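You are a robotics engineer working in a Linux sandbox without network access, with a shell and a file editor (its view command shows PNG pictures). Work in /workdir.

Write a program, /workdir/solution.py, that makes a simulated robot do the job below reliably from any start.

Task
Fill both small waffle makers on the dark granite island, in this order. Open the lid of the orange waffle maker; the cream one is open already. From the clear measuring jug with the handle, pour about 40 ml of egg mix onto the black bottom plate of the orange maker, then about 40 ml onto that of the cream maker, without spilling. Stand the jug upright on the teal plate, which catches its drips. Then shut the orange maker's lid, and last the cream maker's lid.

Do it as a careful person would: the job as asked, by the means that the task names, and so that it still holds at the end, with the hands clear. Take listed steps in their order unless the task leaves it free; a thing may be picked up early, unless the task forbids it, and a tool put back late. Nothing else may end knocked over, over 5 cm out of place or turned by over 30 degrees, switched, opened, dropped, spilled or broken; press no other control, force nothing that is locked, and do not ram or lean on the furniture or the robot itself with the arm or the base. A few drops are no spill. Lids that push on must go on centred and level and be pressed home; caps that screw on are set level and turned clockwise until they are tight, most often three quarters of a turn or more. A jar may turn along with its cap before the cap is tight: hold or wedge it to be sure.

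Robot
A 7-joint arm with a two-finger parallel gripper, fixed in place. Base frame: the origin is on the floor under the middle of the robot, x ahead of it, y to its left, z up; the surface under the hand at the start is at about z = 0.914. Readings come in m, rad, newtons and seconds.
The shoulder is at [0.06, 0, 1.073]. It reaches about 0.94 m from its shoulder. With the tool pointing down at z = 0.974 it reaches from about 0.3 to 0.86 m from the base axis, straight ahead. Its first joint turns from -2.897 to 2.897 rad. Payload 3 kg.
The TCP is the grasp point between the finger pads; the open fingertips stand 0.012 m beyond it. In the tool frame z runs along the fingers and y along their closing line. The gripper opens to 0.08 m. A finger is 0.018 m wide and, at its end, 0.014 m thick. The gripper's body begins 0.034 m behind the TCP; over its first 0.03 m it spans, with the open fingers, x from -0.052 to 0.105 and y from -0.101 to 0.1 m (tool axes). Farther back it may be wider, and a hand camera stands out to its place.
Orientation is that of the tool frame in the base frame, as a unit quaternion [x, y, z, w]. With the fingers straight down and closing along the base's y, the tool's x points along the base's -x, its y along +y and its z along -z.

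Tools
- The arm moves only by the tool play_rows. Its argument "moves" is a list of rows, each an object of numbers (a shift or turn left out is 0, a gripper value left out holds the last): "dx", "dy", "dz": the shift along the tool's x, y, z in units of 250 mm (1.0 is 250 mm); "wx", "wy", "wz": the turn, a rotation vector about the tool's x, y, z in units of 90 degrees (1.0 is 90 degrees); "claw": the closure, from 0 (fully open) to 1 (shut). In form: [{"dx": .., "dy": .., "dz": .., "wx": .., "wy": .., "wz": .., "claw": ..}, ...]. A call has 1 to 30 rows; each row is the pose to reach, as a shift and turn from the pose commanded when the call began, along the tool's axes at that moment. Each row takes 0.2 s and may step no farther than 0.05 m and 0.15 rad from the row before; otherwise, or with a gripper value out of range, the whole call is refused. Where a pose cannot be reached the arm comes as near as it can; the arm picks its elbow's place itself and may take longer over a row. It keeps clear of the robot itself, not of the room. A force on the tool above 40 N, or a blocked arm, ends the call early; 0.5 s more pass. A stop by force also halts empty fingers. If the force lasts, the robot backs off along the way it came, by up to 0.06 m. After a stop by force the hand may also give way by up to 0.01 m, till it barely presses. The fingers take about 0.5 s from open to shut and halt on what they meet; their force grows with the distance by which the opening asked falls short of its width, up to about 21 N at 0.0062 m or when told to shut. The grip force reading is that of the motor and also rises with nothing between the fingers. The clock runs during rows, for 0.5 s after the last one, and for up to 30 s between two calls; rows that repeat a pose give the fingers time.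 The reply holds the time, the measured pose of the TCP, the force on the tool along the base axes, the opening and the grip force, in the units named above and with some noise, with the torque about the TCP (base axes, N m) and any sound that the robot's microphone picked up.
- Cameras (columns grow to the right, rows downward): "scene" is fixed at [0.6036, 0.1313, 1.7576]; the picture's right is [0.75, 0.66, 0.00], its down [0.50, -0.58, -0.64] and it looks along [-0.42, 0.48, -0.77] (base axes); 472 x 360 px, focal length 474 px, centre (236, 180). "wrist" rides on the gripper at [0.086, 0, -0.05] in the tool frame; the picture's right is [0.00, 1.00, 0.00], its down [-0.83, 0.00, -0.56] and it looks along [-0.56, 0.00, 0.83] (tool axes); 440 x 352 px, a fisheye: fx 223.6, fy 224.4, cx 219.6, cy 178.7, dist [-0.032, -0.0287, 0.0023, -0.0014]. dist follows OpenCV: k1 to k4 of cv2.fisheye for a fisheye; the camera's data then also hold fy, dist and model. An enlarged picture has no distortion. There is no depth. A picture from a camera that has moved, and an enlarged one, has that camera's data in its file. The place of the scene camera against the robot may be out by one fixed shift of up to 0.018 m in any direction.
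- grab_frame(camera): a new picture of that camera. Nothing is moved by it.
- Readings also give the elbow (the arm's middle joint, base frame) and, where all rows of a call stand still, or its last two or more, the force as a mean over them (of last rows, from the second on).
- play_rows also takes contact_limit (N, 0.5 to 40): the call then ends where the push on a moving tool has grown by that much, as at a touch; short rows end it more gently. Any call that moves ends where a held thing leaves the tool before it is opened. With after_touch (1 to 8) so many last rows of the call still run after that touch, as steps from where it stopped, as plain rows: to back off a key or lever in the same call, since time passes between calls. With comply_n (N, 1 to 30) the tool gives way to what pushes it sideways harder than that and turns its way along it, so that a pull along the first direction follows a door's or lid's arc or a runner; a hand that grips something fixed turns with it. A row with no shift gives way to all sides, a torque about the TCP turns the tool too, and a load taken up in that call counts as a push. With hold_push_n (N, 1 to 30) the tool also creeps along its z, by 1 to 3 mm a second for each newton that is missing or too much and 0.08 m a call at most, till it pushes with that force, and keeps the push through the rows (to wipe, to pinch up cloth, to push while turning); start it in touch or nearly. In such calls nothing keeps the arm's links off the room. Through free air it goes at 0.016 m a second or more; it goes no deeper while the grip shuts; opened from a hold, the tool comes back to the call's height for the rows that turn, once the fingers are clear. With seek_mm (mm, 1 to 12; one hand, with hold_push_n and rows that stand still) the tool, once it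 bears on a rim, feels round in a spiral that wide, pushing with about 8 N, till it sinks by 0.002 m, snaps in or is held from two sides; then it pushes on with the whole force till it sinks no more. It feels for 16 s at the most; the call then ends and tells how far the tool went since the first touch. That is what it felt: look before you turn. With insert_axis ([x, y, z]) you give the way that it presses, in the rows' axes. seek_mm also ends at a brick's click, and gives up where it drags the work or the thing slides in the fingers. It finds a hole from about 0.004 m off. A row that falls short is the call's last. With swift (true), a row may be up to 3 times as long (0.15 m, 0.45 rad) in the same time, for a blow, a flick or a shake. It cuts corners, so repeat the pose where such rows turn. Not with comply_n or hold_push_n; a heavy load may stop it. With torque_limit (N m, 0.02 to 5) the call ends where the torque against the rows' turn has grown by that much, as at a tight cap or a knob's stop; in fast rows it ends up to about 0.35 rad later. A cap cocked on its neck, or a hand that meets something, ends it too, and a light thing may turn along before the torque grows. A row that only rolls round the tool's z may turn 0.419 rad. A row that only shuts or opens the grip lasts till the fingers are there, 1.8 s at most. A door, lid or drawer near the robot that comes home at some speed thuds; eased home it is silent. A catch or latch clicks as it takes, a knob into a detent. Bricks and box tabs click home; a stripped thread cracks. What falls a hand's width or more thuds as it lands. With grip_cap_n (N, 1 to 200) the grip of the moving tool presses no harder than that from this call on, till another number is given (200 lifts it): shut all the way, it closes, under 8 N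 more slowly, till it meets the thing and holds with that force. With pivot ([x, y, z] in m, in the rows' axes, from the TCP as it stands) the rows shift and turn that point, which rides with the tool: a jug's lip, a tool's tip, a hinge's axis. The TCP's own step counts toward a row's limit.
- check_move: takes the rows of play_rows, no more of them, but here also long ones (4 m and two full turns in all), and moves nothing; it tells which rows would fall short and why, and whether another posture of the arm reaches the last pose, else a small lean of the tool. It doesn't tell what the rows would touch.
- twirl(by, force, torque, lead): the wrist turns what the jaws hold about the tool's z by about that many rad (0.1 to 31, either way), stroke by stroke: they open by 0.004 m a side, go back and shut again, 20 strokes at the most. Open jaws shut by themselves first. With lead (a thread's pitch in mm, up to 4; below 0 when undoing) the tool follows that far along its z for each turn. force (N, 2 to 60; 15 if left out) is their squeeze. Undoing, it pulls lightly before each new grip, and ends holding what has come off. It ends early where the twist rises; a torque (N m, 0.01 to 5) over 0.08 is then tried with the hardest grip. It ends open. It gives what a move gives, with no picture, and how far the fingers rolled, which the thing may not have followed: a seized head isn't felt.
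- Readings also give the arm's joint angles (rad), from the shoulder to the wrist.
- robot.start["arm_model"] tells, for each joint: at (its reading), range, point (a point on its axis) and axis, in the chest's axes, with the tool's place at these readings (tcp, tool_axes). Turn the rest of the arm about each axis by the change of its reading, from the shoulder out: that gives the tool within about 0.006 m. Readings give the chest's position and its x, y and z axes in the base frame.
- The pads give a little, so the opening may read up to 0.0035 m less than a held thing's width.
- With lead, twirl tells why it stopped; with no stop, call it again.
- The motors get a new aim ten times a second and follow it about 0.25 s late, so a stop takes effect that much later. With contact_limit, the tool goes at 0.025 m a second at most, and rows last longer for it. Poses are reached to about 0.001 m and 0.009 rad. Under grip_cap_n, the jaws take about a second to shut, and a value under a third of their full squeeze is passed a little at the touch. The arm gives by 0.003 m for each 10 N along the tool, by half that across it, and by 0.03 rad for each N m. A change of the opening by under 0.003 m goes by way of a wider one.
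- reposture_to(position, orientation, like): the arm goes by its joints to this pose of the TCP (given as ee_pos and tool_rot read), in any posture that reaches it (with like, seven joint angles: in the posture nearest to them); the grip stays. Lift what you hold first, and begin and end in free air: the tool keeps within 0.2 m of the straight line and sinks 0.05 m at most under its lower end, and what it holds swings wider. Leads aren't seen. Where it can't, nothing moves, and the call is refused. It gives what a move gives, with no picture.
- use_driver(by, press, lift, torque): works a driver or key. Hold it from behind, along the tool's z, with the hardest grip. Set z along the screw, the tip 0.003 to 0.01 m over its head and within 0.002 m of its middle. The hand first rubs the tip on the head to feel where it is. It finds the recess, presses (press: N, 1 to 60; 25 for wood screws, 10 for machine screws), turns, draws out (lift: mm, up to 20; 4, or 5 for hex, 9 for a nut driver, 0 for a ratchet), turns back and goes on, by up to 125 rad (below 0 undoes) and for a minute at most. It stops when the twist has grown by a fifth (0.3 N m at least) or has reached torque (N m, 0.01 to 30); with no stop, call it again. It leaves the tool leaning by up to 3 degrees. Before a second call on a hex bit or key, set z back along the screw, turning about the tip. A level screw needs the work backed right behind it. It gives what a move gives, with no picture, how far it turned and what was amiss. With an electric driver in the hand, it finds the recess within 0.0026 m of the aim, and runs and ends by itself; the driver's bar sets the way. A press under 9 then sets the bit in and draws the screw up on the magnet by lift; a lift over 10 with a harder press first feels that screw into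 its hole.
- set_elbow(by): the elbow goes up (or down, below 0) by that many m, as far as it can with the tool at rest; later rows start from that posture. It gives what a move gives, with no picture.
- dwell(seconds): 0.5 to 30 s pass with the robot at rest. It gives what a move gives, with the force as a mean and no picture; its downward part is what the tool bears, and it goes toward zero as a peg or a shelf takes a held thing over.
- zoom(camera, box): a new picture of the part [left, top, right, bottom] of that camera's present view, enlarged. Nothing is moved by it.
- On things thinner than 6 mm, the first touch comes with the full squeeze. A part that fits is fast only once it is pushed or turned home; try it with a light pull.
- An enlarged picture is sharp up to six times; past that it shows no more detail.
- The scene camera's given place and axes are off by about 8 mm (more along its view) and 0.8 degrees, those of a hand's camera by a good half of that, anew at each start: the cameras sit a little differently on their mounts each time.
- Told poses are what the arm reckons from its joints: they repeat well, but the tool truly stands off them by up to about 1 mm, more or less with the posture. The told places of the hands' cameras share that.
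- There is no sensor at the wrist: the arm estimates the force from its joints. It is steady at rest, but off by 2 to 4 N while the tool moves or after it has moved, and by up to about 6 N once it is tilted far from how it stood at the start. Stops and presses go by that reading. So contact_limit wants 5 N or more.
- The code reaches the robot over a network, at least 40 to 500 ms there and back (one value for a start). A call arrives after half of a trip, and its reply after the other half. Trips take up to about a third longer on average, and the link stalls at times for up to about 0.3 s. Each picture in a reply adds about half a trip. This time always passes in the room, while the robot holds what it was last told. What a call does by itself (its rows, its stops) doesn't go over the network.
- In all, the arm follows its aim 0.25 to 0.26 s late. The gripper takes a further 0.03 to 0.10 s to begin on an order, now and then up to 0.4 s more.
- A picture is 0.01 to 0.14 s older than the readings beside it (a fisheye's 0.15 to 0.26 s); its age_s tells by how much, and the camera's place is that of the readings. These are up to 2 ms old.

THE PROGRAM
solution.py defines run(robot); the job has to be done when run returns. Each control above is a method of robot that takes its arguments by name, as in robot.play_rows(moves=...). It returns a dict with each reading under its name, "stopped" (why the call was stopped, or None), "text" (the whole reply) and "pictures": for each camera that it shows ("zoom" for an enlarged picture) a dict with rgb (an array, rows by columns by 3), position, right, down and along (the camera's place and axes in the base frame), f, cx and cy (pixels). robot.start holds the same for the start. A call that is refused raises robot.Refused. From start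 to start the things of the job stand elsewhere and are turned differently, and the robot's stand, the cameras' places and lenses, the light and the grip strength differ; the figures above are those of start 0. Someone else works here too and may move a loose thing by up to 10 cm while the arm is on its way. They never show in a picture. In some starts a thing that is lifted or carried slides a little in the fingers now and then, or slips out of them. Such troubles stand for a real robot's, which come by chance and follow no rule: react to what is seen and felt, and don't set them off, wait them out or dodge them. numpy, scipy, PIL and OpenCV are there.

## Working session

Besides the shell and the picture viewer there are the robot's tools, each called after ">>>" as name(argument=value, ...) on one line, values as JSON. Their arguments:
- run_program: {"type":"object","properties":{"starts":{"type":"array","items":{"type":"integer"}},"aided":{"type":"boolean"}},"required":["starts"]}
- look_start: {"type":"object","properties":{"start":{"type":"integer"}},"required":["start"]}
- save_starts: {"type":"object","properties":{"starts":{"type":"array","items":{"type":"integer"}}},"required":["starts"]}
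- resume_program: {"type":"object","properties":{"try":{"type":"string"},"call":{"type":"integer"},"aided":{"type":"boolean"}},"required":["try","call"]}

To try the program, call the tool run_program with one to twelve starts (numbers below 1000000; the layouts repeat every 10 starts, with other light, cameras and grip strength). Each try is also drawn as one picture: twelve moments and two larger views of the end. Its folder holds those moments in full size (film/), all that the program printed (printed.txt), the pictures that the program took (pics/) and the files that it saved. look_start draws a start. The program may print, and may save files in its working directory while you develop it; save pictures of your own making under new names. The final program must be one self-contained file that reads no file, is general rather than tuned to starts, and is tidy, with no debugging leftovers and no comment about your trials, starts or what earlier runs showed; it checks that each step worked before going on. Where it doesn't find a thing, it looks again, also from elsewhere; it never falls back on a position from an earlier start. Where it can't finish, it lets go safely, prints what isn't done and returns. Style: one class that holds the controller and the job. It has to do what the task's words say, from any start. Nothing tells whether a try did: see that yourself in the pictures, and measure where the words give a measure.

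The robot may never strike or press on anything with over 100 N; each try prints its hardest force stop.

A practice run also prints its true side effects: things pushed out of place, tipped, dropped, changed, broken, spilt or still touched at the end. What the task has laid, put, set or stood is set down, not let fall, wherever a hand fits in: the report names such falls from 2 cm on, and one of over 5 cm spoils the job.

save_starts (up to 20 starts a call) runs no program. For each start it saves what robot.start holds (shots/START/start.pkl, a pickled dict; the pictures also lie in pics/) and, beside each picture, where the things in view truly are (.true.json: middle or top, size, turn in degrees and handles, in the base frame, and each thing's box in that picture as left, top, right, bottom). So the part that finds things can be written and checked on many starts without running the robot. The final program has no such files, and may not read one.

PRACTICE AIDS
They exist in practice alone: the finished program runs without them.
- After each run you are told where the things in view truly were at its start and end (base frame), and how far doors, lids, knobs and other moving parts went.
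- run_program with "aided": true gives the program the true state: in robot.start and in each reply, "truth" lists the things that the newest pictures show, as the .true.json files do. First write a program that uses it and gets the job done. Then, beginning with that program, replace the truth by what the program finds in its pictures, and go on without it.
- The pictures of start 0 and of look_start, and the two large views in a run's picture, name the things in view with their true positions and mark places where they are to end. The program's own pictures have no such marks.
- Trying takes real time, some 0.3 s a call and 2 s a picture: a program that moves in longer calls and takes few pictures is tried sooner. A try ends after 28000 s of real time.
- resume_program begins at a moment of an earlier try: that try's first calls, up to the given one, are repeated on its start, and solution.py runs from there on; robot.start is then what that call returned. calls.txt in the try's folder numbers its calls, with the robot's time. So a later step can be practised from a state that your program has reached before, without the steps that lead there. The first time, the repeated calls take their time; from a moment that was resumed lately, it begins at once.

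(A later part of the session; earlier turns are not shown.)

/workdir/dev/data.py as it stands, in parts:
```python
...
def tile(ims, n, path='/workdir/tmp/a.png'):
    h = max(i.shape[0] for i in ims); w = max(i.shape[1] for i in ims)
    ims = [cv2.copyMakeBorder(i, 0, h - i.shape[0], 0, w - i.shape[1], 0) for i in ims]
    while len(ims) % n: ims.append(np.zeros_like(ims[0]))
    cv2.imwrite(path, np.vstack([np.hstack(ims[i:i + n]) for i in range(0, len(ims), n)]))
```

View /workdir/tmp/a.png

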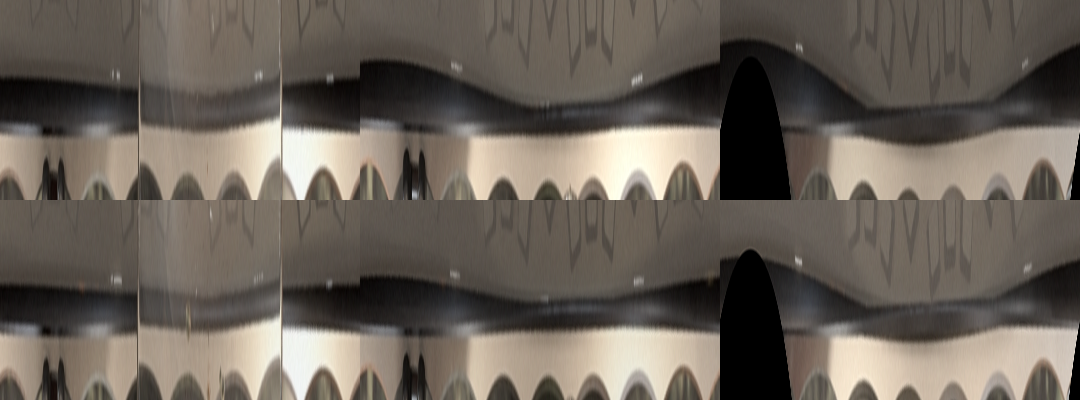

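```bash
cd /workdir; ls; ls dev runs
```

```text
dev
pics
runs
shots
solution.py
start0
tmp
dev:
base.py
data.py
e1.py
e10.py
e11.py
e12.py
e2.py
e3.py
e4.py
e5.py
e6.py
e7.py
e8.py
e9.py
p0_head.py
vis.py

runs:
002_start0
003_start1
004_start9
005_start9
006_start9
007_start9
008_start9
009_start0
009_start1
009_start2
009_start3
009_start4
009_start5
009_start6
009_start7
009_start8
009_start9
010_start11
011_start11
012_start0
013_start0
014_start0
015_start0
016_start0
016_start7
016_start8
017_start7
018_start7
019_start7
020_start1
020_start2
020_start3
020_start4
020_start5
020_start7
020_start8
020_start9
021_start5
022_start5
023_start5
```

```bash
cd /workdir; cat dev/base.py; cat dev/e10.py
```

```text
import math, pickle, time
import numpy as np, cv2
from scipy.spatial.transform import Rotation as Rot, Slerp
np.set_printoptions(precision=4, suppress=True, linewidth=160)
Z = np.array([0., 0., 1.])
_log = open('log.txt', 'w')
def print(*a, **k):
    _log.write(' '.join(str(x) for x in a) + k.get('end', '\n')); _log.flush()
def unit(v):
    v = np.asarray(v, float); return v / np.linalg.norm(v)
def heading(a): return np.array([math.cos(a), math.sin(a), 0.])
def rotvec(v): return Rot.from_rotvec(v).as_matrix()
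def tool_axes(az, pitch):
    """tool z leans from straight down toward az by pitch; tool x (camera side) ... x = -heading at pitch 0"""
    h = heading(az)
    z = -Z * math.cos(pitch) + h * math.sin(pitch)
    x = -h * math.cos(pitch) - Z * math.sin(pitch)
    return np.column_stack([x, np.cross(z, x), z])
CAM_P = np.array([0.0868, 0, -0.0506]); CAM_TILT = math.asin(0.5624)
class Arm:
    def __init__(s, m, chest):
        s.q0 = np.array(m['at']); s.rng = np.array(m['range']); s.pt = np.array(m['point']) + chest
        s.ax = np.array([unit(a) for a in m['axis']]); s.p0 = np.array(m['tcp']) + chest; s.R0 = np.array(m['tool_axes']).T
    def fk(s, q):
        R = np.eye(3); t = np.zeros(3); pts = []; axs = []
        for i in range(7):
            p = R @ s.pt[i] + t; a = R @ s.ax[i]; pts.append(p); axs.append(a)
            d = q[i] - s.q0[i]; K = np.array([[0, -a[2], a[1]], [a[2], 0, -a[0]], [-a[1], a[0], 0]])
            Q = np.eye(3) + math.sin(d) * K + (1 - math.cos(d)) * K @ K
            R = Q @ R; t = Q @ (t - p) + p
        return R @ s.p0 + t, R @ s.R0, np.array(pts), np.array(axs)
class Bot:
    def __init__(s, robot):
        s.robot = robot; s.r = robot.start; s.claw = 0.0; s.take(robot.start); s.log = []
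        s.truth = {}
        s.note(robot.start)
    def note(s, r):
        for t in r.get('truth', []): s.truth[t['name']] = t
    def take(s, r):
        if 'ee_pos' in r:
            s.r = r; s.p = np.array(r['ee_pos'], float); s.R = Rot.from_quat(r['tool_rot']).as_matrix(); s.q = np.array(r['joint angles'])
        return r
    def play(s, poses, claw=None, **kw):
        if claw is not None: s.claw = claw
        for k in range(0, len(poses), 30):
            rows = []
            for p, R in poses[k:k + 30]:
                d = s.R.T @ (p - s.p) / 0.25; w = Rot.from_matrix(s.R.T @ R).as_rotvec() / (math.pi / 2)
                rows.append(dict(dx=d[0], dy=d[1], dz=d[2], wx=w[0], wy=w[1], wz=w[2], claw=s.claw))
            rows = [{a: float(b) for a, b in r.items()} for r in rows]
            r = s.take(s.robot.play_rows(moves=rows, **kw))
            if r['stopped']:
                print('STOP', r['stopped']); break
            if 'short by' in r['text']: print('SHORT', [l for l in r['text'].split('\n') if 'short by' in l], s.q)
        return r
    def line(s, p0, R0, p1, R1, dp=0.04, da=0.12):
        w = Rot.from_matrix(R1 @ R0.T).as_rotvec()
        n = max(1, math.ceil(np.linalg.norm(p1 - p0) / dp), math.ceil(np.linalg.norm(w) / da))
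        return [(p0 + (p1 - p0) * k / n, rotvec(w * k / n) @ R0) for k in range(1, n + 1)]
    def go(s, p=None, R=None, dp=0.04, da=0.12, claw=None, **kw):
        p = s.p if p is None else np.asarray(p, float); R = s.R if R is None else R
        r = s.play(s.line(s.p, s.R, p, R, dp, da), claw, **kw)
        e = np.linalg.norm(s.p - p); a = Rot.from_matrix(s.R.T @ R).magnitude()
        if e > 0.003 or a > 0.02: print('  go: off by', round(e, 4), round(a, 3), 'q', s.q, [l for l in r['text'].split('\n') if 'short' in l])
        return r
    def cam_pose(s, eye, az, look):
        """tool pose with the wrist camera at eye, looking toward az, 'look' rad off straight down"""
        R = tool_axes(az, look - CAM_TILT)
        return np.asarray(eye) - R @ CAM_P, R
    def wzoom(s, point, half):
        pic = s.r0pic
    def wrist_px(s, P):
        c = s.p + s.R @ CAM_P
        al = s.R @ np.array([-math.sin(CAM_TILT), 0, math.cos(CAM_TILT)]); ri = s.R[:, 1]; dn = np.cross(al, ri)
        v = np.array([ri, dn, al]) @ (np.asarray(P) - c)
        th = math.atan2(math.hypot(v[0], v[1]), v[2]); td = th * (1 - 0.032 * th**2 - 0.0287 * th**4 + 0.0023 * th**6 - 0.0014 * th**8)
        k = td / max(1e-9, math.hypot(v[0], v[1]))
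        return np.array([219.6 + 223.6 * k * v[0], 178.7 + 224.4 * k * v[1]]), np.linalg.norm(v)
    def wzoom(s, P, size):
        u, d = s.wrist_px(P); h = 224 * size / d / 2
        box = [max(0, u[0] - h), max(0, u[1] - h), min(440, u[0] + h), min(352, u[1] + h)]
        r = s.robot.zoom(camera='wrist', box=[int(round(b)) for b in box]); s.note(r)
        return r['pictures']['zoom']
    def szoom(s, P, size):
        c = s.robot.start['pictures'].get('scene') or s.scene()
        v = np.array([c['right'], c['down'], c['along']]) @ (np.asarray(P) - c['position'])
        u = np.array([c['cx'], c['cy']]) + c['f'] * v[:2] / v[2]; h = c['f'] * size / v[2] / 2
        box = [max(0, u[0] - h), max(0, u[1] - h), min(472, u[0] + h), min(360, u[1] + h)]
        r = s.robot.zoom(camera='scene', box=[int(round(b)) for b in box]); s.note(r)
        return r['pictures']['zoom']
    def scene(s):
        r = s.robot.grab_frame(camera='scene'); s.note(r); return r['pictures']['scene']
    def wrist(s):
        r = s.robot.grab_frame(camera='wrist'); s.note(r); return r['pictures']['wrist']
    def arm_az(s, p): return math.atan2(p[1], p[0] - 0.06)
    def travel(s, p, R, dp=0.04, da=0.12, claw=None, **kw):
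        """cylindrical path; the hand turns the way that joint 7 allows"""
        def split(p, R):
            az = math.atan2(R[1, 1], R[0, 1]) + math.pi / 2
            a = s.arm_az(p)
            tw = (az - a + 5.5) % (2 * math.pi) - 5.5
            return np.array([a, math.hypot(p[0] - 0.06, p[1]), p[2], tw]), rotvec(-az * Z) @ R
        p = np.asarray(p, float)
        u0, B0 = split(s.p, s.R); u1, B1 = split(p, R)
        u0[3] += 2 * math.pi * round((-math.pi - s.q[6] - u0[3]) / (2 * math.pi))
        w = Rot.from_matrix(B1 @ B0.T).as_rotvec(); d = u1 - u0
        n = max(1, math.ceil(math.sqrt((d[0] * max(u0[1], u1[1]))**2 + d[1]**2 + d[2]**2) / dp), math.ceil(math.hypot(d[0] + d[3], np.linalg.norm(w)) / da))
        poses = []
        for k in range(1, n + 1):
            u = u0 + d * k / n
            poses.append((np.array([0.06, 0, u[2]]) + u[1] * heading(u[0]), rotvec((u[0] + u[3]) * Z) @ rotvec(w * k / n) @ B0))
        chunk = max(1, min(30, int(2.8 / da)))
        for k in range(0, n, chunk):
            r = s.play(poses[k:k + chunk], claw, **kw)
        e = np.linalg.norm(s.p - p); a = Rot.from_matrix(s.R.T @ R).magnitude()
        if e > 0.003 or a > 0.02: print('  travel: off by', round(e, 4), round(a, 3), 'q', s.q, [l for l in r['text'].split('\n') if 'short' in l])
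        return r
def ori(az, phi): return tool_axes(az, math.radians(phi)) @ np.diag([-1, -1, 1])
def jug_state(b):
    j = b.truth['measuring jug']
    return j['centre'], j['yaw'], j['tilt'], j['handles'], j['foot_top_z']
rad = math.radians
def at(p, z): return np.array([p[0], p[1], z])
class Job(Bot):
    def still(s, n=2): s.play([(s.p, s.R)] * n)
    def elbow(s):
        q, p, t = s.q, s.p, s.r['time']; r = s.take(s.robot.set_elbow(by=0.2)); print('  elbow', q[:3], s.q[:3]) if abs(q[0] - s.q[0]) > 0.1 else 0
    def maker(s, name):
        lid = s.truth[name + ' waffle maker lid']; mk = s.truth[name + ' waffle maker']
        fa = rad(mk['yaw']); return at(np.array(lid['pivot']) + 0.074 * heading(fa), 0.966), fa
    def lid(s, name, a0, a1):
        O, fa = s.maker(name); f = heading(fa)
        def pose(a):
            t = rad(a); n = f * math.cos(t) + Z * math.sin(t); u = -f * math.sin(t) + Z * math.cos(t)
            R = ori(fa, -30 + a * 0.18)
            return O - 0.074 * f + 0.143 * n + 0.014 * u - R @ np.array([-0.002, 0, 0.009]), R
        p, R = pose(a0)
        s.travel(p - (0.10 if a0 < 50 else 0.05) * R[:, 2], R, claw=0.0); s.elbow(); s.wrist()
        O1, fa = s.maker(name); print('  maker moved', O1 - O); O = O1; f = heading(fa); p, R = pose(a0)
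        s.go(p - 0.04 * R[:, 2], R); s.go(p, R, dp=0.015)
        s.go(claw=1.0, grip_cap_n=5); s.still(2); g = s.r['finger_gap']
        s.play([pose(a) for a in np.linspace(a0, a1, 28)[1:]] + [pose(a1)]); s.wrist()
        a = s.truth[name + ' waffle maker lid']['now']
        s.go(claw=0.0); s.go(s.p - 0.04 * s.R[:, 2]); s.wrist()
        print('lid', name, g, a, s.truth[name + ' waffle maker lid']['now'], s.maker(name)[0] - O, round(math.degrees(s.maker(name)[1] - fa)))
    def jug(s):
        j = s.truth['measuring jug']; c = np.array(j['centre']); hd = np.array(j['handles'][0])
        return j, c, hd
    def inhand(s, tag):
        s.still(); s.wrist(); j, c, hd = s.jug()
        d = s.R.T @ (hd - c); ang = math.atan2(d[0], -d[2])     # jug: handle - centre = (0.080, 0.008)
        pitch = math.degrees(math.atan2(s.R[2, 0], -s.R[2, 2]))
        phi = pitch + j['tilt']; t = rad(phi)
        er = np.array([-math.cos(t), 0, -math.sin(t)]); ez = np.array([math.sin(t), 0, -math.cos(t)])
        foot = s.R.T @ (c - s.p) - 0.0145 * er - 0.0725 * ez
        s.phi, s.foot, s.er, s.ez = phi, foot, er, ez
        if tag in ('ratchet', 'carry', 'near'): s.robot.zoom(camera='wrist', box=[110, 30, 330, 250])
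        print(tag, 't', s.r['time'], 'tilt', j['tilt'], 'phi', round(phi, 1), 'pinch', round(-foot @ er, 4), round(-foot @ ez, 4), round(foot[1], 4), 'gap', s.r['finger_gap'], s.r['grip_force'], s.q.round(1))
    def jug_pose(s, az, tilt, point, rz):
        R = ori(az, s.phi - tilt)
        return point - R @ (s.foot + rz[0] * s.er + rz[1] * s.ez), R
    def pick(s):
        j, c, hd = s.jug(); yaw = rad(j['yaw']); h = heading(yaw)
        p = at(c, 0.914 + 0.118) + (0.091 - 0.0145) * h; R = ori(yaw + math.pi, 0)
        s.travel(at(s.hub, 1.22), R, claw=0.3)
        s.elbow(); s.travel(p + 0.15 * Z, R); s.still(); s.wrist()
        j, c, hd = s.jug(); yaw = rad(j['yaw']); h = heading(yaw)
        p2 = at(c, 0.914 + 0.118) + (0.091 - 0.0145) * h; R = ori(yaw + math.pi, 0); print('jug moved', p2 - p); p = p2
        s.go(p + 0.15 * Z, R); s.go(p + 0.03 * Z, R); s.go(p, R, dp=0.01)
        s.go(claw=1.0, grip_cap_n=20); s.inhand('shut')
        s.go(p + 0.06 * Z, R, dp=0.005); s.inhand('lift')
        s.go(p + 0.15 * Z, R, dp=0.015)
        s.travel(at(s.hub, 1.19), R, dp=0.02, da=0.08); s.inhand('hub')
        az = s.arm_az(s.hub) - 1.3
        s.travel(at(s.hub, 1.19), ori(az, 0), da=0.08); s.elbow(); s.inhand('turned')
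        s.go(s.p, ori(az, 45), da=0.05); s.inhand('45')
        s.go(s.p, ori(az, 45 + 0.75 * (76 - s.phi)), da=0.04); s.inhand('ratchet')
        s.go(s.p, ori(az, s.phi - 45), da=0.05, grip_cap_n=200); s.elbow(); s.inhand('carry')
    def pour(s, name, tilts):
        O, fa = s.maker(name); az = fa + math.pi - 0.4; h = heading(az); lip = (-0.068, 0.145)
        s.travel(*s.jug_pose(az, 50, O - 0.03 * h + 0.14 * Z, lip), dp=0.02, da=0.06); s.elbow(); s.inhand('above')
        O, fa = s.maker(name)
        s.go(*s.jug_pose(az, 64, O - 0.012 * h + 0.05 * Z, lip), dp=0.01, da=0.03); s.inhand('near')
        for t in tilts:
            s.go(*s.jug_pose(az, t, O - 0.008 * h + 0.035 * Z, lip), dp=0.005, da=0.01)
            s.robot.dwell(seconds=2)
            if DENSE:
                s.wrist(); s.wzoom(O, 0.14); s.szoom(O, 0.15)
                print(t, round(s.phi - math.degrees(math.atan2(s.R[2, 0], -s.R[2, 2])), 2), s.truth['measuring jug']['tilt'], s.r['time'])
        s.go(*s.jug_pose(az, 50, O - 0.03 * h + 0.14 * Z, lip), dp=0.01, da=0.03); s.inhand('after')
    def place(s):
        P = at(s.truth['side plate']['centre'], 0.921); az = s.arm_az(P); h = heading(az); toe = (-0.049, 0)
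        s.travel(*s.jug_pose(az, 40, at(P - 0.2 * h, 1.03), toe), dp=0.02, da=0.06); s.inhand('to plate')
        P = at(s.truth['side plate']['centre'], 0.921)
        s.go(*s.jug_pose(az, 35, at(P + 0.049 * h, 1.0), toe), dp=0.02, da=0.05); s.inhand('over plate')
        s.go(*s.jug_pose(az, 35, P + 0.049 * h + 0.01 * Z, toe), dp=0.01); s.go(*s.jug_pose(az, 35, P + 0.049 * h, toe), dp=0.002); s.inhand('toe')
        s.play([(s.jug_pose(az, t, P + 0.049 * h, toe)[0], ori(az, s.phi - 35 - (35 - t) * 0.3)) for t in np.linspace(35, 0, 21)[1:]]); s.inhand('down'); print(s.r['ft_force'])
        s.go(claw=0.2); s.go(s.p - 0.06 * s.R[:, 2]); s.wrist(); print(jug_state(s), P)
        s.go(s.p + 0.1 * Z)
def run(robot):
    try: run1(robot)
    except Exception as e: print('EXC', repr(e))
def run1(robot):
    b = Job(robot)
    O, fa = b.maker('orange'); a = b.arm_az(O)
    b.hub = np.array([0.06, 0, 0]) + 0.42 * heading(a + 0.1)
    for z in (1.36, 1.32, b.p[2]):
        try:
            if b.arm_az(b.p) < rad(93): b.go(at(b.p, z))
            break
        except robot.Refused: pass
    b.travel(at(b.hub, 1.3), ori(a + math.pi, 0)); b.elbow(); b.wrist()
    b.lid('orange', 0, 97)
    b.go(b.p - 0.15 * heading(b.arm_az(b.p)) + 0.03 * Z); b.scene()
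    b.pick()
    b.pour('orange', T1); b.pour('cream', T2)
    b.place()
    b.travel(at(b.hub, 1.25), ori(a + math.pi, 0)); b.elbow(); b.wrist()
    b.lid('orange', 102, 3); b.go(b.p + 0.17 * Z); b.lid('cream', 102, 3); b.go(b.p + 0.1 * Z)
DENSE = False; T1 = (68, 70, 71.5); T2 = (72, 74, 75)
```

```bash
cd /workdir; cat dev/p0_head.py; cat dev/data.py; cat dev/vis.py; cat tmp/t_lev.py; cat dev/e12.py
```

```text
"""Fill two waffle makers from a measuring jug, park the jug on the teal plate, shut both lids."""
import math
from collections import namedtuple

import cv2
import numpy as np
from scipy import ndimage
from scipy.optimize import least_squares
from scipy.spatial.transform import Rotation

rad = math.radians
UP = np.array([0.0, 0.0, 1.0])
COUNTER = 0.914


def heading(angle):
    return np.array([math.cos(angle), math.sin(angle), 0.0])


def bearing(v):
    return math.atan2(v[1], v[0])


def wrap(angle):
    return (angle + math.pi) % (2 * math.pi) - math.pi


def turn(vector):
    return Rotation.from_rotvec(vector).as_matrix()


def at_height(p, z):
    return np.array([p[0], p[1], z])


def apart(a, b):
    """Distance in the plane of the counter."""
    return math.hypot(a[0] - b[0], a[1] - b[1])


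class Picture:
    """An image with its camera. 'mount' corrects the told camera: shift and turn in its own axes."""

    def __init__(self, data, mount=None):
        self.data = data
        self.rgb = np.asarray(data['rgb'], np.float32)
        self.grey = self.rgb.mean(axis=2)
        self.size = np.array(self.grey.shape[::-1])
        self.focal = np.array([data['f'], data.get('fy', data['f'])])
        self.dist = np.array(data['dist']) if 'dist' in data else None
        self.centre = np.array([data['cx'], data['cy']]) - 0.5
        self.axes = Rotation.from_matrix(np.column_stack([data['right'], data['down'], data['along']])).as_matrix()
        self.eye = np.array(data['position'], float)
        if mount is not None:
            self.eye = self.eye + self.axes @ mount[:3]
            self.axes = self.axes @ turn(mount[3:])

    def pixels(self, points):
        v = (np.asarray(points) - self.eye) @ self.axes
        if self.dist is None:
            return self.centre + self.focal * v[..., :2] / np.maximum(v[..., 2:], 1e-6)
        off = np.maximum(np.hypot(v[..., 0], v[..., 1]), 1e-9)
        angle = np.minimum(np.arctan2(off, v[..., 2]), 1.3)
        bent = angle * np.polyval([*self.dist[::-1], 1.0], angle ** 2)
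        return self.centre + self.focal * v[..., :2] * (bent / off)[..., None]

    def rays(self, pixels):
        xy = (np.asarray(pixels, float) - self.centre) / self.focal
        if self.dist is not None:
            flat = cv2.fisheye.undistortPoints(xy.reshape(-1, 1, 2), np.eye(3), self.dist)
            xy = flat.reshape(xy.shape)
        return np.concatenate([xy, np.ones_like(xy[..., :1])], axis=-1) @ self.axes.T

    def on_level(self, pixels, z):
        """Where the rays of these pixels meet the level z."""
        d = self.rays(pixels)
        return self.eye + d * (z - self.eye[2]) / np.minimum(d[..., 2:], -1e-3)

    def shows(self, pixels, margin=1):
        inside = np.all((pixels >= margin) & (pixels <= self.size - 1 - margin), axis=-1)
        if self.dist is not None:
            inside &= np.linalg.norm((pixels - self.centre) / self.focal, axis=-1) < 0.95
        return inside

    def sample(self, image, pixels):
        return ndimage.map_coordinates(image, [pixels[..., 1], pixels[..., 0]], order=1, mode='nearest')

    def plan(self, image, middle, half, step):
        """The level through 'middle' seen from above: image (columns along x), seen mask, and each cell's place."""
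        ticks = np.arange(-round(half / step), round(half / step) + 1) * step
        places = middle + np.stack([*np.meshgrid(ticks, ticks), np.zeros((len(ticks),) * 2)], axis=-1)
        pixels = self.pixels(places).astype(np.float32)
        return cv2.remap(image, pixels[..., 0], pixels[..., 1], cv2.INTER_CUBIC), self.shows(pixels), places


def band_pass(image, fine, coarse):
    return cv2.GaussianBlur(image, (0, 0), fine) - cv2.GaussianBlur(image, (0, 0), coarse)


def peak_shift(before, peak, after):
    """Sub-sample place of a maximum from its two neighbours."""
    return 0.5 * (before - after) / np.minimum(before - 2 * peak + after, -1e-9)


def granite_matches(a, b, middle, reach):
    """Pixel pairs of two pictures that show the same specks of the counter."""
    step, half = 0.0015, 11
    plans = []
    for picture in (a, b):
        image, seen, places = picture.plan(picture.rgb, middle, 0.36, step)
        grey = np.maximum(image.mean(axis=2), 0)
        steep = np.linalg.norm(places - picture.eye, axis=-1) < 1.75 * (picture.eye[2] - COUNTER)
        stone = seen & steep & (np.ptp(image, axis=2) < 0.25 * grey + 14) & (grey < 150)
        stone = cv2.erode(stone.astype(np.uint8), np.ones((2 * half + 1,) * 2, np.uint8))
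        plans.append((band_pass(np.log(grey + 15), 0.8, 5), stone))
    (first, stone_a), (second, stone_b) = plans
    wide = half + reach
    pairs = []
    for row in range(wide, len(first) - wide, 10):
        for col in range(wide, len(first) - wide, 10):
            if not (stone_a[row, col] and stone_b[row, col]):
                continue
            score = cv2.matchTemplate(second[row - wide:row + wide + 1, col - wide:col + wide + 1],
                                      first[row - half:row + half + 1, col - half:col + half + 1],
                                      cv2.TM_CCOEFF_NORMED)
            _, best, _, (x, y) = cv2.minMaxLoc(score)
            if best > 0.7 and 0 < x < 2 * reach and 0 < y < 2 * reach:
                shift = [x - reach + peak_shift(*score[y, x - 1:x + 2]), y - reach + peak_shift(*score[y - 1:y + 2, x]), 0]
                pairs.append((a.pixels(places[row, col]), b.pixels(places[row, col] + step * np.array(shift))))
    return np.array(pairs).reshape(-1, 2, 2)


def calibrate_mount(frames, middle):
    """How the wrist camera sits on its mount, from the counter's pattern in several frames.

    Returns the correction and the number of specks that agree with it.
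    """
    mount, agreeing = np.zeros(6), 0
    spread = np.array([0.004] * 3 + [0.008] * 3)
    for reach, tolerance in ((16, 0.002), (4, 0.0006)):
        pictures = [Picture(frame, mount) for frame in frames]
        links = [(i, j, granite_matches(pictures[i], pictures[j], middle, reach))
                 for i in range(len(frames)) for j in range(i)]
        links = [link for link in links if len(link[2])]
        if not links:
            break

        def gaps(m):
            views = [Picture(frame, m) for frame in frames]
            return np.concatenate([(views[i].on_level(px[:, 0], COUNTER) - views[j].on_level(px[:, 1], COUNTER))[:, :2]
                                   for i, j, px in links])

        mount = least_squares(lambda m: np.r_[gaps(m).ravel() / tolerance, 0.5 * m / spread], mount,
                              loss='cauchy', x_scale=spread).x
        agreeing = int(np.sum(np.linalg.norm(gaps(mount), axis=1) < 0.0012))
    return mount, agreeing
import sys, glob, json, time
sys.path.insert(0, '/workdir/dev')
import vis
from vis import load
import numpy as np
def truth(n):
    T = {}
    for k in (n % 10, n % 10 + 10):
        for cam in ('scene', 'wrist'):
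            for t in json.load(open(f'/workdir/shots/{k}/pics/000_{cam}.true.json'))['things']: T.setdefault(t['name'], t)
    return T
def pics(run, kind):
    return [load(p) for p in sorted(glob.glob(f'/workdir/runs/{run}/pics/*_{kind}.png'))]
def lib():
    g = {}
    for p in sorted(glob.glob('/workdir/dev/p[0-9]*.py')): exec(compile(open(p).read(), p, 'exec'), g)
    return g
import cv2, math, pickle
def grid_view(P, o, ex, ey, xr, yr, res, gain=1.0, grid=0.01):
    xs = np.arange(xr[0], xr[1] - 1e-9, res); ys = np.arange(yr[1], yr[0] + 1e-9, -res)
    X = np.asarray(o) + xs[None, :, None] * np.asarray(ex) + ys[:, None, None] * np.asarray(ey)
    u = P.pixels(X).astype(np.float32)
    im = (cv2.remap(P.rgb[:, :, ::-1].copy(), u[..., 0], u[..., 1], cv2.INTER_CUBIC) * gain).clip(0, 255).astype(np.uint8)
    if grid:
        for x in np.arange(math.ceil(xr[0] / grid), xr[1] / grid):
            for y in np.arange(math.ceil(yr[0] / grid), yr[1] / grid):
                px = (int(round((x * grid - xr[0]) / res)), int(round((yr[1] - y * grid) / res)))
                cv2.circle(im, px, 2 if (x % 5 == 0 and y % 5 == 0) else 1, (0, 255, 0) if (x % 5 == 0 or y % 5 == 0) else (255, 255, 0), -1)
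            cv2.putText(im, '%d' % round(x * grid * 100), (int((x * grid - xr[0]) / res) - 5, 12), 0, 0.4, (0, 255, 255), 1)
        for y in np.arange(math.ceil(yr[0] / grid), yr[1] / grid):
            cv2.putText(im, '%d' % round(y * grid * 100), (2, int((yr[1] - y * grid) / res) + 4), 0, 0.4, (0, 255, 255), 1)
    return im
def tile(ims, n, path='/workdir/tmp/a.png'):
    h = max(i.shape[0] for i in ims); w = max(i.shape[1] for i in ims)
    ims = [cv2.copyMakeBorder(i, 0, h - i.shape[0], 0, w - i.shape[1], 0) for i in ims]
    while len(ims) % n: ims.append(np.zeros_like(ims[0]))
    cv2.imwrite(path, np.vstack([np.hstack(ims[i:i + n]) for i in range(0, len(ims), n)]))
import json, cv2, numpy as np, math, pickle, glob
np.set_printoptions(precision=4, suppress=True, linewidth=160)
def load(path):
    path = path[:-4] if path.endswith('.png') else path
    c = json.load(open(path + '.json'))
    c = {k: (np.array(v) if isinstance(v, list) else v) for k, v in c.items()}
    c['rgb'] = cv2.imread(path + '.png')[:, :, ::-1].copy()
    return c
def project(c, P):
    P = np.asarray(P, float)
    v = (P - c['position']) @ np.array([c['right'], c['down'], c['along']]).T
    if 'dist' in c:
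        r = np.hypot(v[..., 0], v[..., 1]); th = np.arctan2(r, v[..., 2]); k = c['dist']
        td = th * (1 + k[0] * th**2 + k[1] * th**4 + k[2] * th**6 + k[3] * th**8) / np.maximum(r, 1e-9)
        return np.stack([c['cx'] + c['f'] * td * v[..., 0], c['cy'] + c['fy'] * td * v[..., 1]], -1)
    return np.stack([c['cx'] + c['f'] * v[..., 0] / v[..., 2], c['cy'] + c['f'] * v[..., 1] / v[..., 2]], -1)
def rectify(c, o, ex, ey, xr, yr, res, grid=0.01):
    xs = np.arange(xr[0], xr[1], res); ys = np.arange(yr[1], yr[0], -res)
    P = np.asarray(o) + xs[None, :, None] * np.asarray(ex) + ys[:, None, None] * np.asarray(ey)
    u = (project(c, P) - 0.5).astype(np.float32)
    im = cv2.remap(c['rgb'][:, :, ::-1], u[..., 0], u[..., 1], cv2.INTER_CUBIC)
    if grid:
        for x in np.arange(math.ceil(xr[0] / grid), xr[1] / grid):
            for y in np.arange(math.ceil(yr[0] / grid), yr[1] / grid):
                px = (int(round((x * grid - xr[0]) / res)), int(round((yr[1] - y * grid) / res)))
                cv2.circle(im, px, 2 if (x % 5 == 0 and y % 5 == 0) else 1, (0, 255, 0) if (x % 5 == 0 or y % 5 == 0) else (255, 255, 0), -1)
            cv2.putText(im, '%d' % round(x * grid * 100), (int((x * grid - xr[0]) / res) - 5, 12), 0, 0.4, (0, 255, 255), 1)
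        for y in np.arange(math.ceil(yr[0] / grid), yr[1] / grid):
            cv2.putText(im, '%d' % round(y * grid * 100), (2, int((yr[1] - y * grid) / res) + 4), 0, 0.4, (0, 255, 255), 1)
    return im
def heading(a): return np.array([math.cos(a), math.sin(a), 0.])
Z = np.array([0, 0, 1.])
def ray(c, u):
    x = (u[0] - c['cx']) / c['f']; y = (u[1] - c['cy']) / c.get('fy', c['f'])
    if 'dist' in c:
        x, y = cv2.fisheye.undistortPoints(np.array([[[x, y]]]), np.eye(3), c['dist'])[0, 0]
    d = x * c['right'] + y * c['down'] + c['along']
    return d / np.linalg.norm(d)
def tri(obs):
    A = np.zeros((3, 3)); b = np.zeros(3)
    for c, u in obs:
        d = ray(c, u); M = np.eye(3) - np.outer(d, d); A += M; b += M @ c['position']
    return np.linalg.solve(A, b)
import sys; sys.path.insert(0,'dev')
from data import *
from scipy.optimize import minimize
L=lib(); Picture=L['Picture']; heading=L['heading']
M=pickle.load(open('tmp/mounts.pkl','rb'))
def ring(P,c,r,z,ang):
    pts=np.stack([c[0]+r*np.cos(ang),c[1]+r*np.sin(ang),np.full_like(ang,z)],-1)
    u=P.pixels(pts); return P.sample(P.lg,u),P.shows(u)
def edge(P,c,r,z,ang,d=0.0005):
    a,ok=ring(P,c,r+d,z,ang); b,_=ring(P,c,r-d,z,ang); return (a-b)[ok]
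ang=np.radians(np.arange(0,360,3.))
ims=[]
for run in ('023_start5','022_start5'):
    Z=pics(run,'zoom'); Ps=[Picture(z,M[5]) for z in (Z[-4],Z[-2],Z[-1])]
    for P in Ps: P.lg=np.log(cv2.GaussianBlur(P.grey,(0,0),0.8)+10)
    c0=np.array([0.474,0.414])
    best=None
    for dx in (-.002,0,.002):
      for dy in (-.002,0,.002):
        f=lambda v:-sum(np.clip(edge(P,v[:2]/1e3,v[2]/1e3,v[3]/1e3,ang),-.1,.5).mean() for P in Ps)
        x0=np.r_[c0*1e3+[dx*1e3,dy*1e3],53,966]
        r=minimize(f,x0,method='Nelder-Mead',options=dict(initial_simplex=np.vstack([x0,x0+np.eye(4)])))
        if best is None or r.fun<best.fun: best=r
    print(run,'rim',best.x,best.fun); c=best.x[:2]/1e3
    far=math.radians(31)+np.radians(np.arange(-120,121,3.))
    res=[]
    for z in np.arange(0.950,0.966,0.0002):
        for r in np.arange(0.043,0.051,0.0001):
            res.append((-sum(np.clip(edge(P,c,r,z,far),-.5,.1).mean() for P in Ps),z,r))
    res.sort(reverse=True); print(np.array(res[:3]).round(4))
    for P in Ps:
        print(' eye',(P.eye-np.r_[c,0.966]).round(3))
        a=np.radians(np.arange(0,360,1.)); rr=np.arange(0.040,0.060,0.0001)
        pts=np.stack([c[0]+rr[:,None]*np.cos(a),c[1]+rr[:,None]*np.sin(a),np.full((len(rr),360),0.966)],-1)
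        u=P.pixels(pts).astype(np.float32); ims.append(cv2.remap(P.rgb[:,:,::-1].copy(),u[...,0],u[...,1],cv2.INTER_CUBIC).clip(0,255).astype(np.uint8))
tile(ims,3)
def dump(b):
    lip = (-0.068, 0.145); az = b.arm_az(b.p) - 0.6
    P = np.array([0.06, 0, 1.1]) + 0.5 * heading(b.arm_az(b.p) - 0.45)
    b.go(*b.jug_pose(az, 50, at(P, 1.15), lip), dp=0.02, da=0.05)
    b.go(*b.jug_pose(az, 110, P, lip), dp=0.02, da=0.04); b.robot.dwell(seconds=15); b.wrist()
def fill(b, name, tilts, wait):
    O, fa = b.maker(name); az = fa + math.pi - 0.4; h = heading(az); lip = (-0.068, 0.145)
    b.go(*b.jug_pose(az, 55, O - 0.03 * h + 0.10 * Z, lip), dp=0.02, da=0.05)
    b.go(*b.jug_pose(az, tilts[0] - 3, O - 0.012 * h + 0.04 * Z, lip), dp=0.01, da=0.03); b.wzoom(O, 0.14)
    for t in tilts:
        b.go(*b.jug_pose(az, t, O - 0.012 * h + 0.035 * Z, lip), dp=0.005, da=0.01)
        for w in wait:
            b.robot.dwell(seconds=w); b.wzoom(O, 0.14)
        print(name, t, round(b.phi - math.degrees(math.atan2(b.R[2, 0], -b.R[2, 2])), 2), b.r['time'])
    b.go(*b.jug_pose(az, 60, O - 0.012 * h + 0.04 * Z, lip), dp=0.01, da=0.04); b.robot.dwell(seconds=2); b.wzoom(O, 0.14); b.szoom(O, 0.14)
    for back, t in ((0.07, 62), (0.12, 55)):
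        b.go(*b.jug_pose(az, t, O - back * h + 0.05 * Z, lip), dp=0.01, da=0.04); b.still(); b.wzoom(O, 0.14)
    b.go(*b.jug_pose(az, 50, O - 0.05 * h + 0.1 * Z, lip), dp=0.02, da=0.04)
def run(robot):
    b = Job(robot); b.claw = 1.0; b.wrist(); b.scene(); b.inhand('start')
    for name, tilts in PLAN: fill(b, name, tilts, (2, 6))
    dump(b)
```

```bash
cd /workdir; python3 - <<'E'
import sys; sys.path.insert(0,'dev')
from data import *
ims=[cv2.imread(f'shots/{n}/pics/000_scene.png') for n in range(12)]
tile(ims,4,'tmp/a.png')
ims=[cv2.imread(f'shots/{n}/pics/000_wrist.png') for n in range(12)]
tile(ims,4,'tmp/b.png')
E
ls runs/009_start0/pics runs/020_start5/pics | tr '\n' ' '; cat shots/0/pics/000_scene.true.json | head -c 3500
```

```text
runs/009_start0/pics: 000_scene.json 000_scene.png 000_wrist.json 000_wrist.png 004_wrist.json 004_wrist.png 006_zoom.json 006_zoom.png 007_zoom.json 007_zoom.png 011_wrist.json 011_wrist.png 012_zoom.json 012_zoom.png 015_wrist.json 015_wrist.png 016_zoom.json 016_zoom.png 017_zoom.json 017_zoom.png 022_wrist.json 022_wrist.png 023_zoom.json 023_zoom.png 027_wrist.json 027_wrist.png 028_zoom.json 028_zoom.png 029_zoom.json 029_zoom.png  runs/020_start5/pics: 000_scene.json 000_scene.png 000_wrist.json 000_wrist.png 004_wrist.json 004_wrist.png 008_wrist.json 008_wrist.png 016_wrist.json 016_wrist.png 019_wrist.json 019_wrist.png 021_scene.json 021_scene.png 027_wrist.json 027_wrist.png 035_wrist.json 035_wrist.png 039_wrist.json 039_wrist.png 044_wrist.json 044_wrist.png 048_wrist.json 048_wrist.png 053_wrist.json 053_wrist.png 056_wrist.json 056_wrist.png 057_zoom.json 057_zoom.png 062_wrist.json 062_wrist.png 063_zoom.json 063_zoom.png 068_wrist.json 068_wrist.png 072_wrist.json 072_wrist.png 073_zoom.json 073_zoom.png 085_wrist.json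 085_wrist.png 090_wrist.json 090_wrist.png 093_wrist.json 093_wrist.png 094_zoom.json 094_zoom.png 106_wrist.json 106_wrist.png 109_wrist.json 109_wrist.png 113_wrist.json 113_wrist.png 117_wrist.json 117_wrist.png 121_wrist.json 121_wrist.png 124_wrist.json 124_wrist.png 130_wrist.json 130_wrist.png 133_wrist.json 133_wrist.png 141_wrist.json 141_wrist.png 144_wrist.json 144_wrist.png 148_wrist.json 148_wrist.png 156_wrist.json 156_wrist.png 159_wrist.json 159_wrist.png {"time_s": 0.0, "things": [{"name": "orange waffle maker lid", "centre": [0.475, 0.513, 0.981], "handles": [[0.426, 0.446, 0.98]], "moves": "turns", "axis": [-0.81, 0.59, 0.0], "pivot": [0.518, 0.573, 0.966], "now": -0.0, "shut_open": [0.0, 102.0], "box": [275, 264, 370, 334]}, {"name": "measuring jug", "centre": [0.09, 0.441, 0.986], "size": [0.173, 0.12, 0.145], "yaw": 162.0, "tilt": 0, "foot_top_z": [0.914, 1.059], "handles": [[0.014, 0.466, 0.994]], "box": [113, 158, 179, 249]}, {"name": "orange waffle maker", "centre": [0.481, 0.522, 0.942], "size": [0.145, 0.122, 0.057], "yaw": -126.0, "tilt": 0, "foot_top_z": [0.914, 0.971], "box": [286, 285, 367, 343]}, {"name": "cream waffle maker", "centre": [0.371, 0.595, 0.943], "size": [0.145, 0.122, 0.057], "yaw": -120.0, "tilt": 0, "foot_top_z": [0.914, 0.971], "box": [264, 215, 337, 278]}, {"name": "side plate", "centre": [0.22, 0.795, 0.924], "size": [0.2, 0.197, 0.02], "yaw": 180.0, "tilt": 0, "foot_top_z": [0.914, 0.934], "box": [258, 126, 343, 189]}, {"name": "cream waffle maker lid", "centre": [0.417, 0.676, 1.035], "handles": [[0.425, 0.689, 1.116]], "moves": "turns", "axis": [-0.87, 0.5, 0.0], "pivot": [0.402, 0.649, 0.966], "now": 102.0, "shut_open": [0.0, 102.0], "box": [325, 167, 376, 239]}, {"name": "blender cup", "centre": [-0.122, 0.542, 1.195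], "size": [0.097, 0.097, 0.175], "yaw": -176.0, "tilt": 180, "foot_top_z": [1.108, 1.283], "box": [80, 68, 130, 99]}, {"name": "blender lid", "centre": [-0.122, 0.542, 1.107], "size": [0.107, 0.107, 0.038], "yaw": -176.0, "tilt": 180, "foot_top_z": [1.088, 1.126], "box": [80, 74, 133, 100]}, {"name": "pulse key", "centre": [-0.079, 0.432, 1.016], "handles": [[-0.078, 0.43, 1.017]], "moves": "slides", "axis": [-0.06, 0.91, -0.4], "now": -0.0, "shut_open": [0.0, 0.002], "box": [85, 151, 92, 161]}, {"name": "blend key", "centre": [-0.114, 0.43, 1.016], "handles": [[-0.114, 0.427, 1.017]], "moves": "slides", "axis": [-0.06, 0.91, -0.4], "now": -0.0, "shut_open": [0.0, 0.002], "box": [73, 144, 81, 153]}, {"name": "power key", "centre": [-0.15, 0.427, 1.016], "handles": [[-0.15, 0.425, 1.017]], "moves": "slides", "axis": [-0.06, 0.91, -0.4], "now": -0.0, "shut_open": [0.0, 0.002], "box": [62, 136, 70, 146]}]}
```

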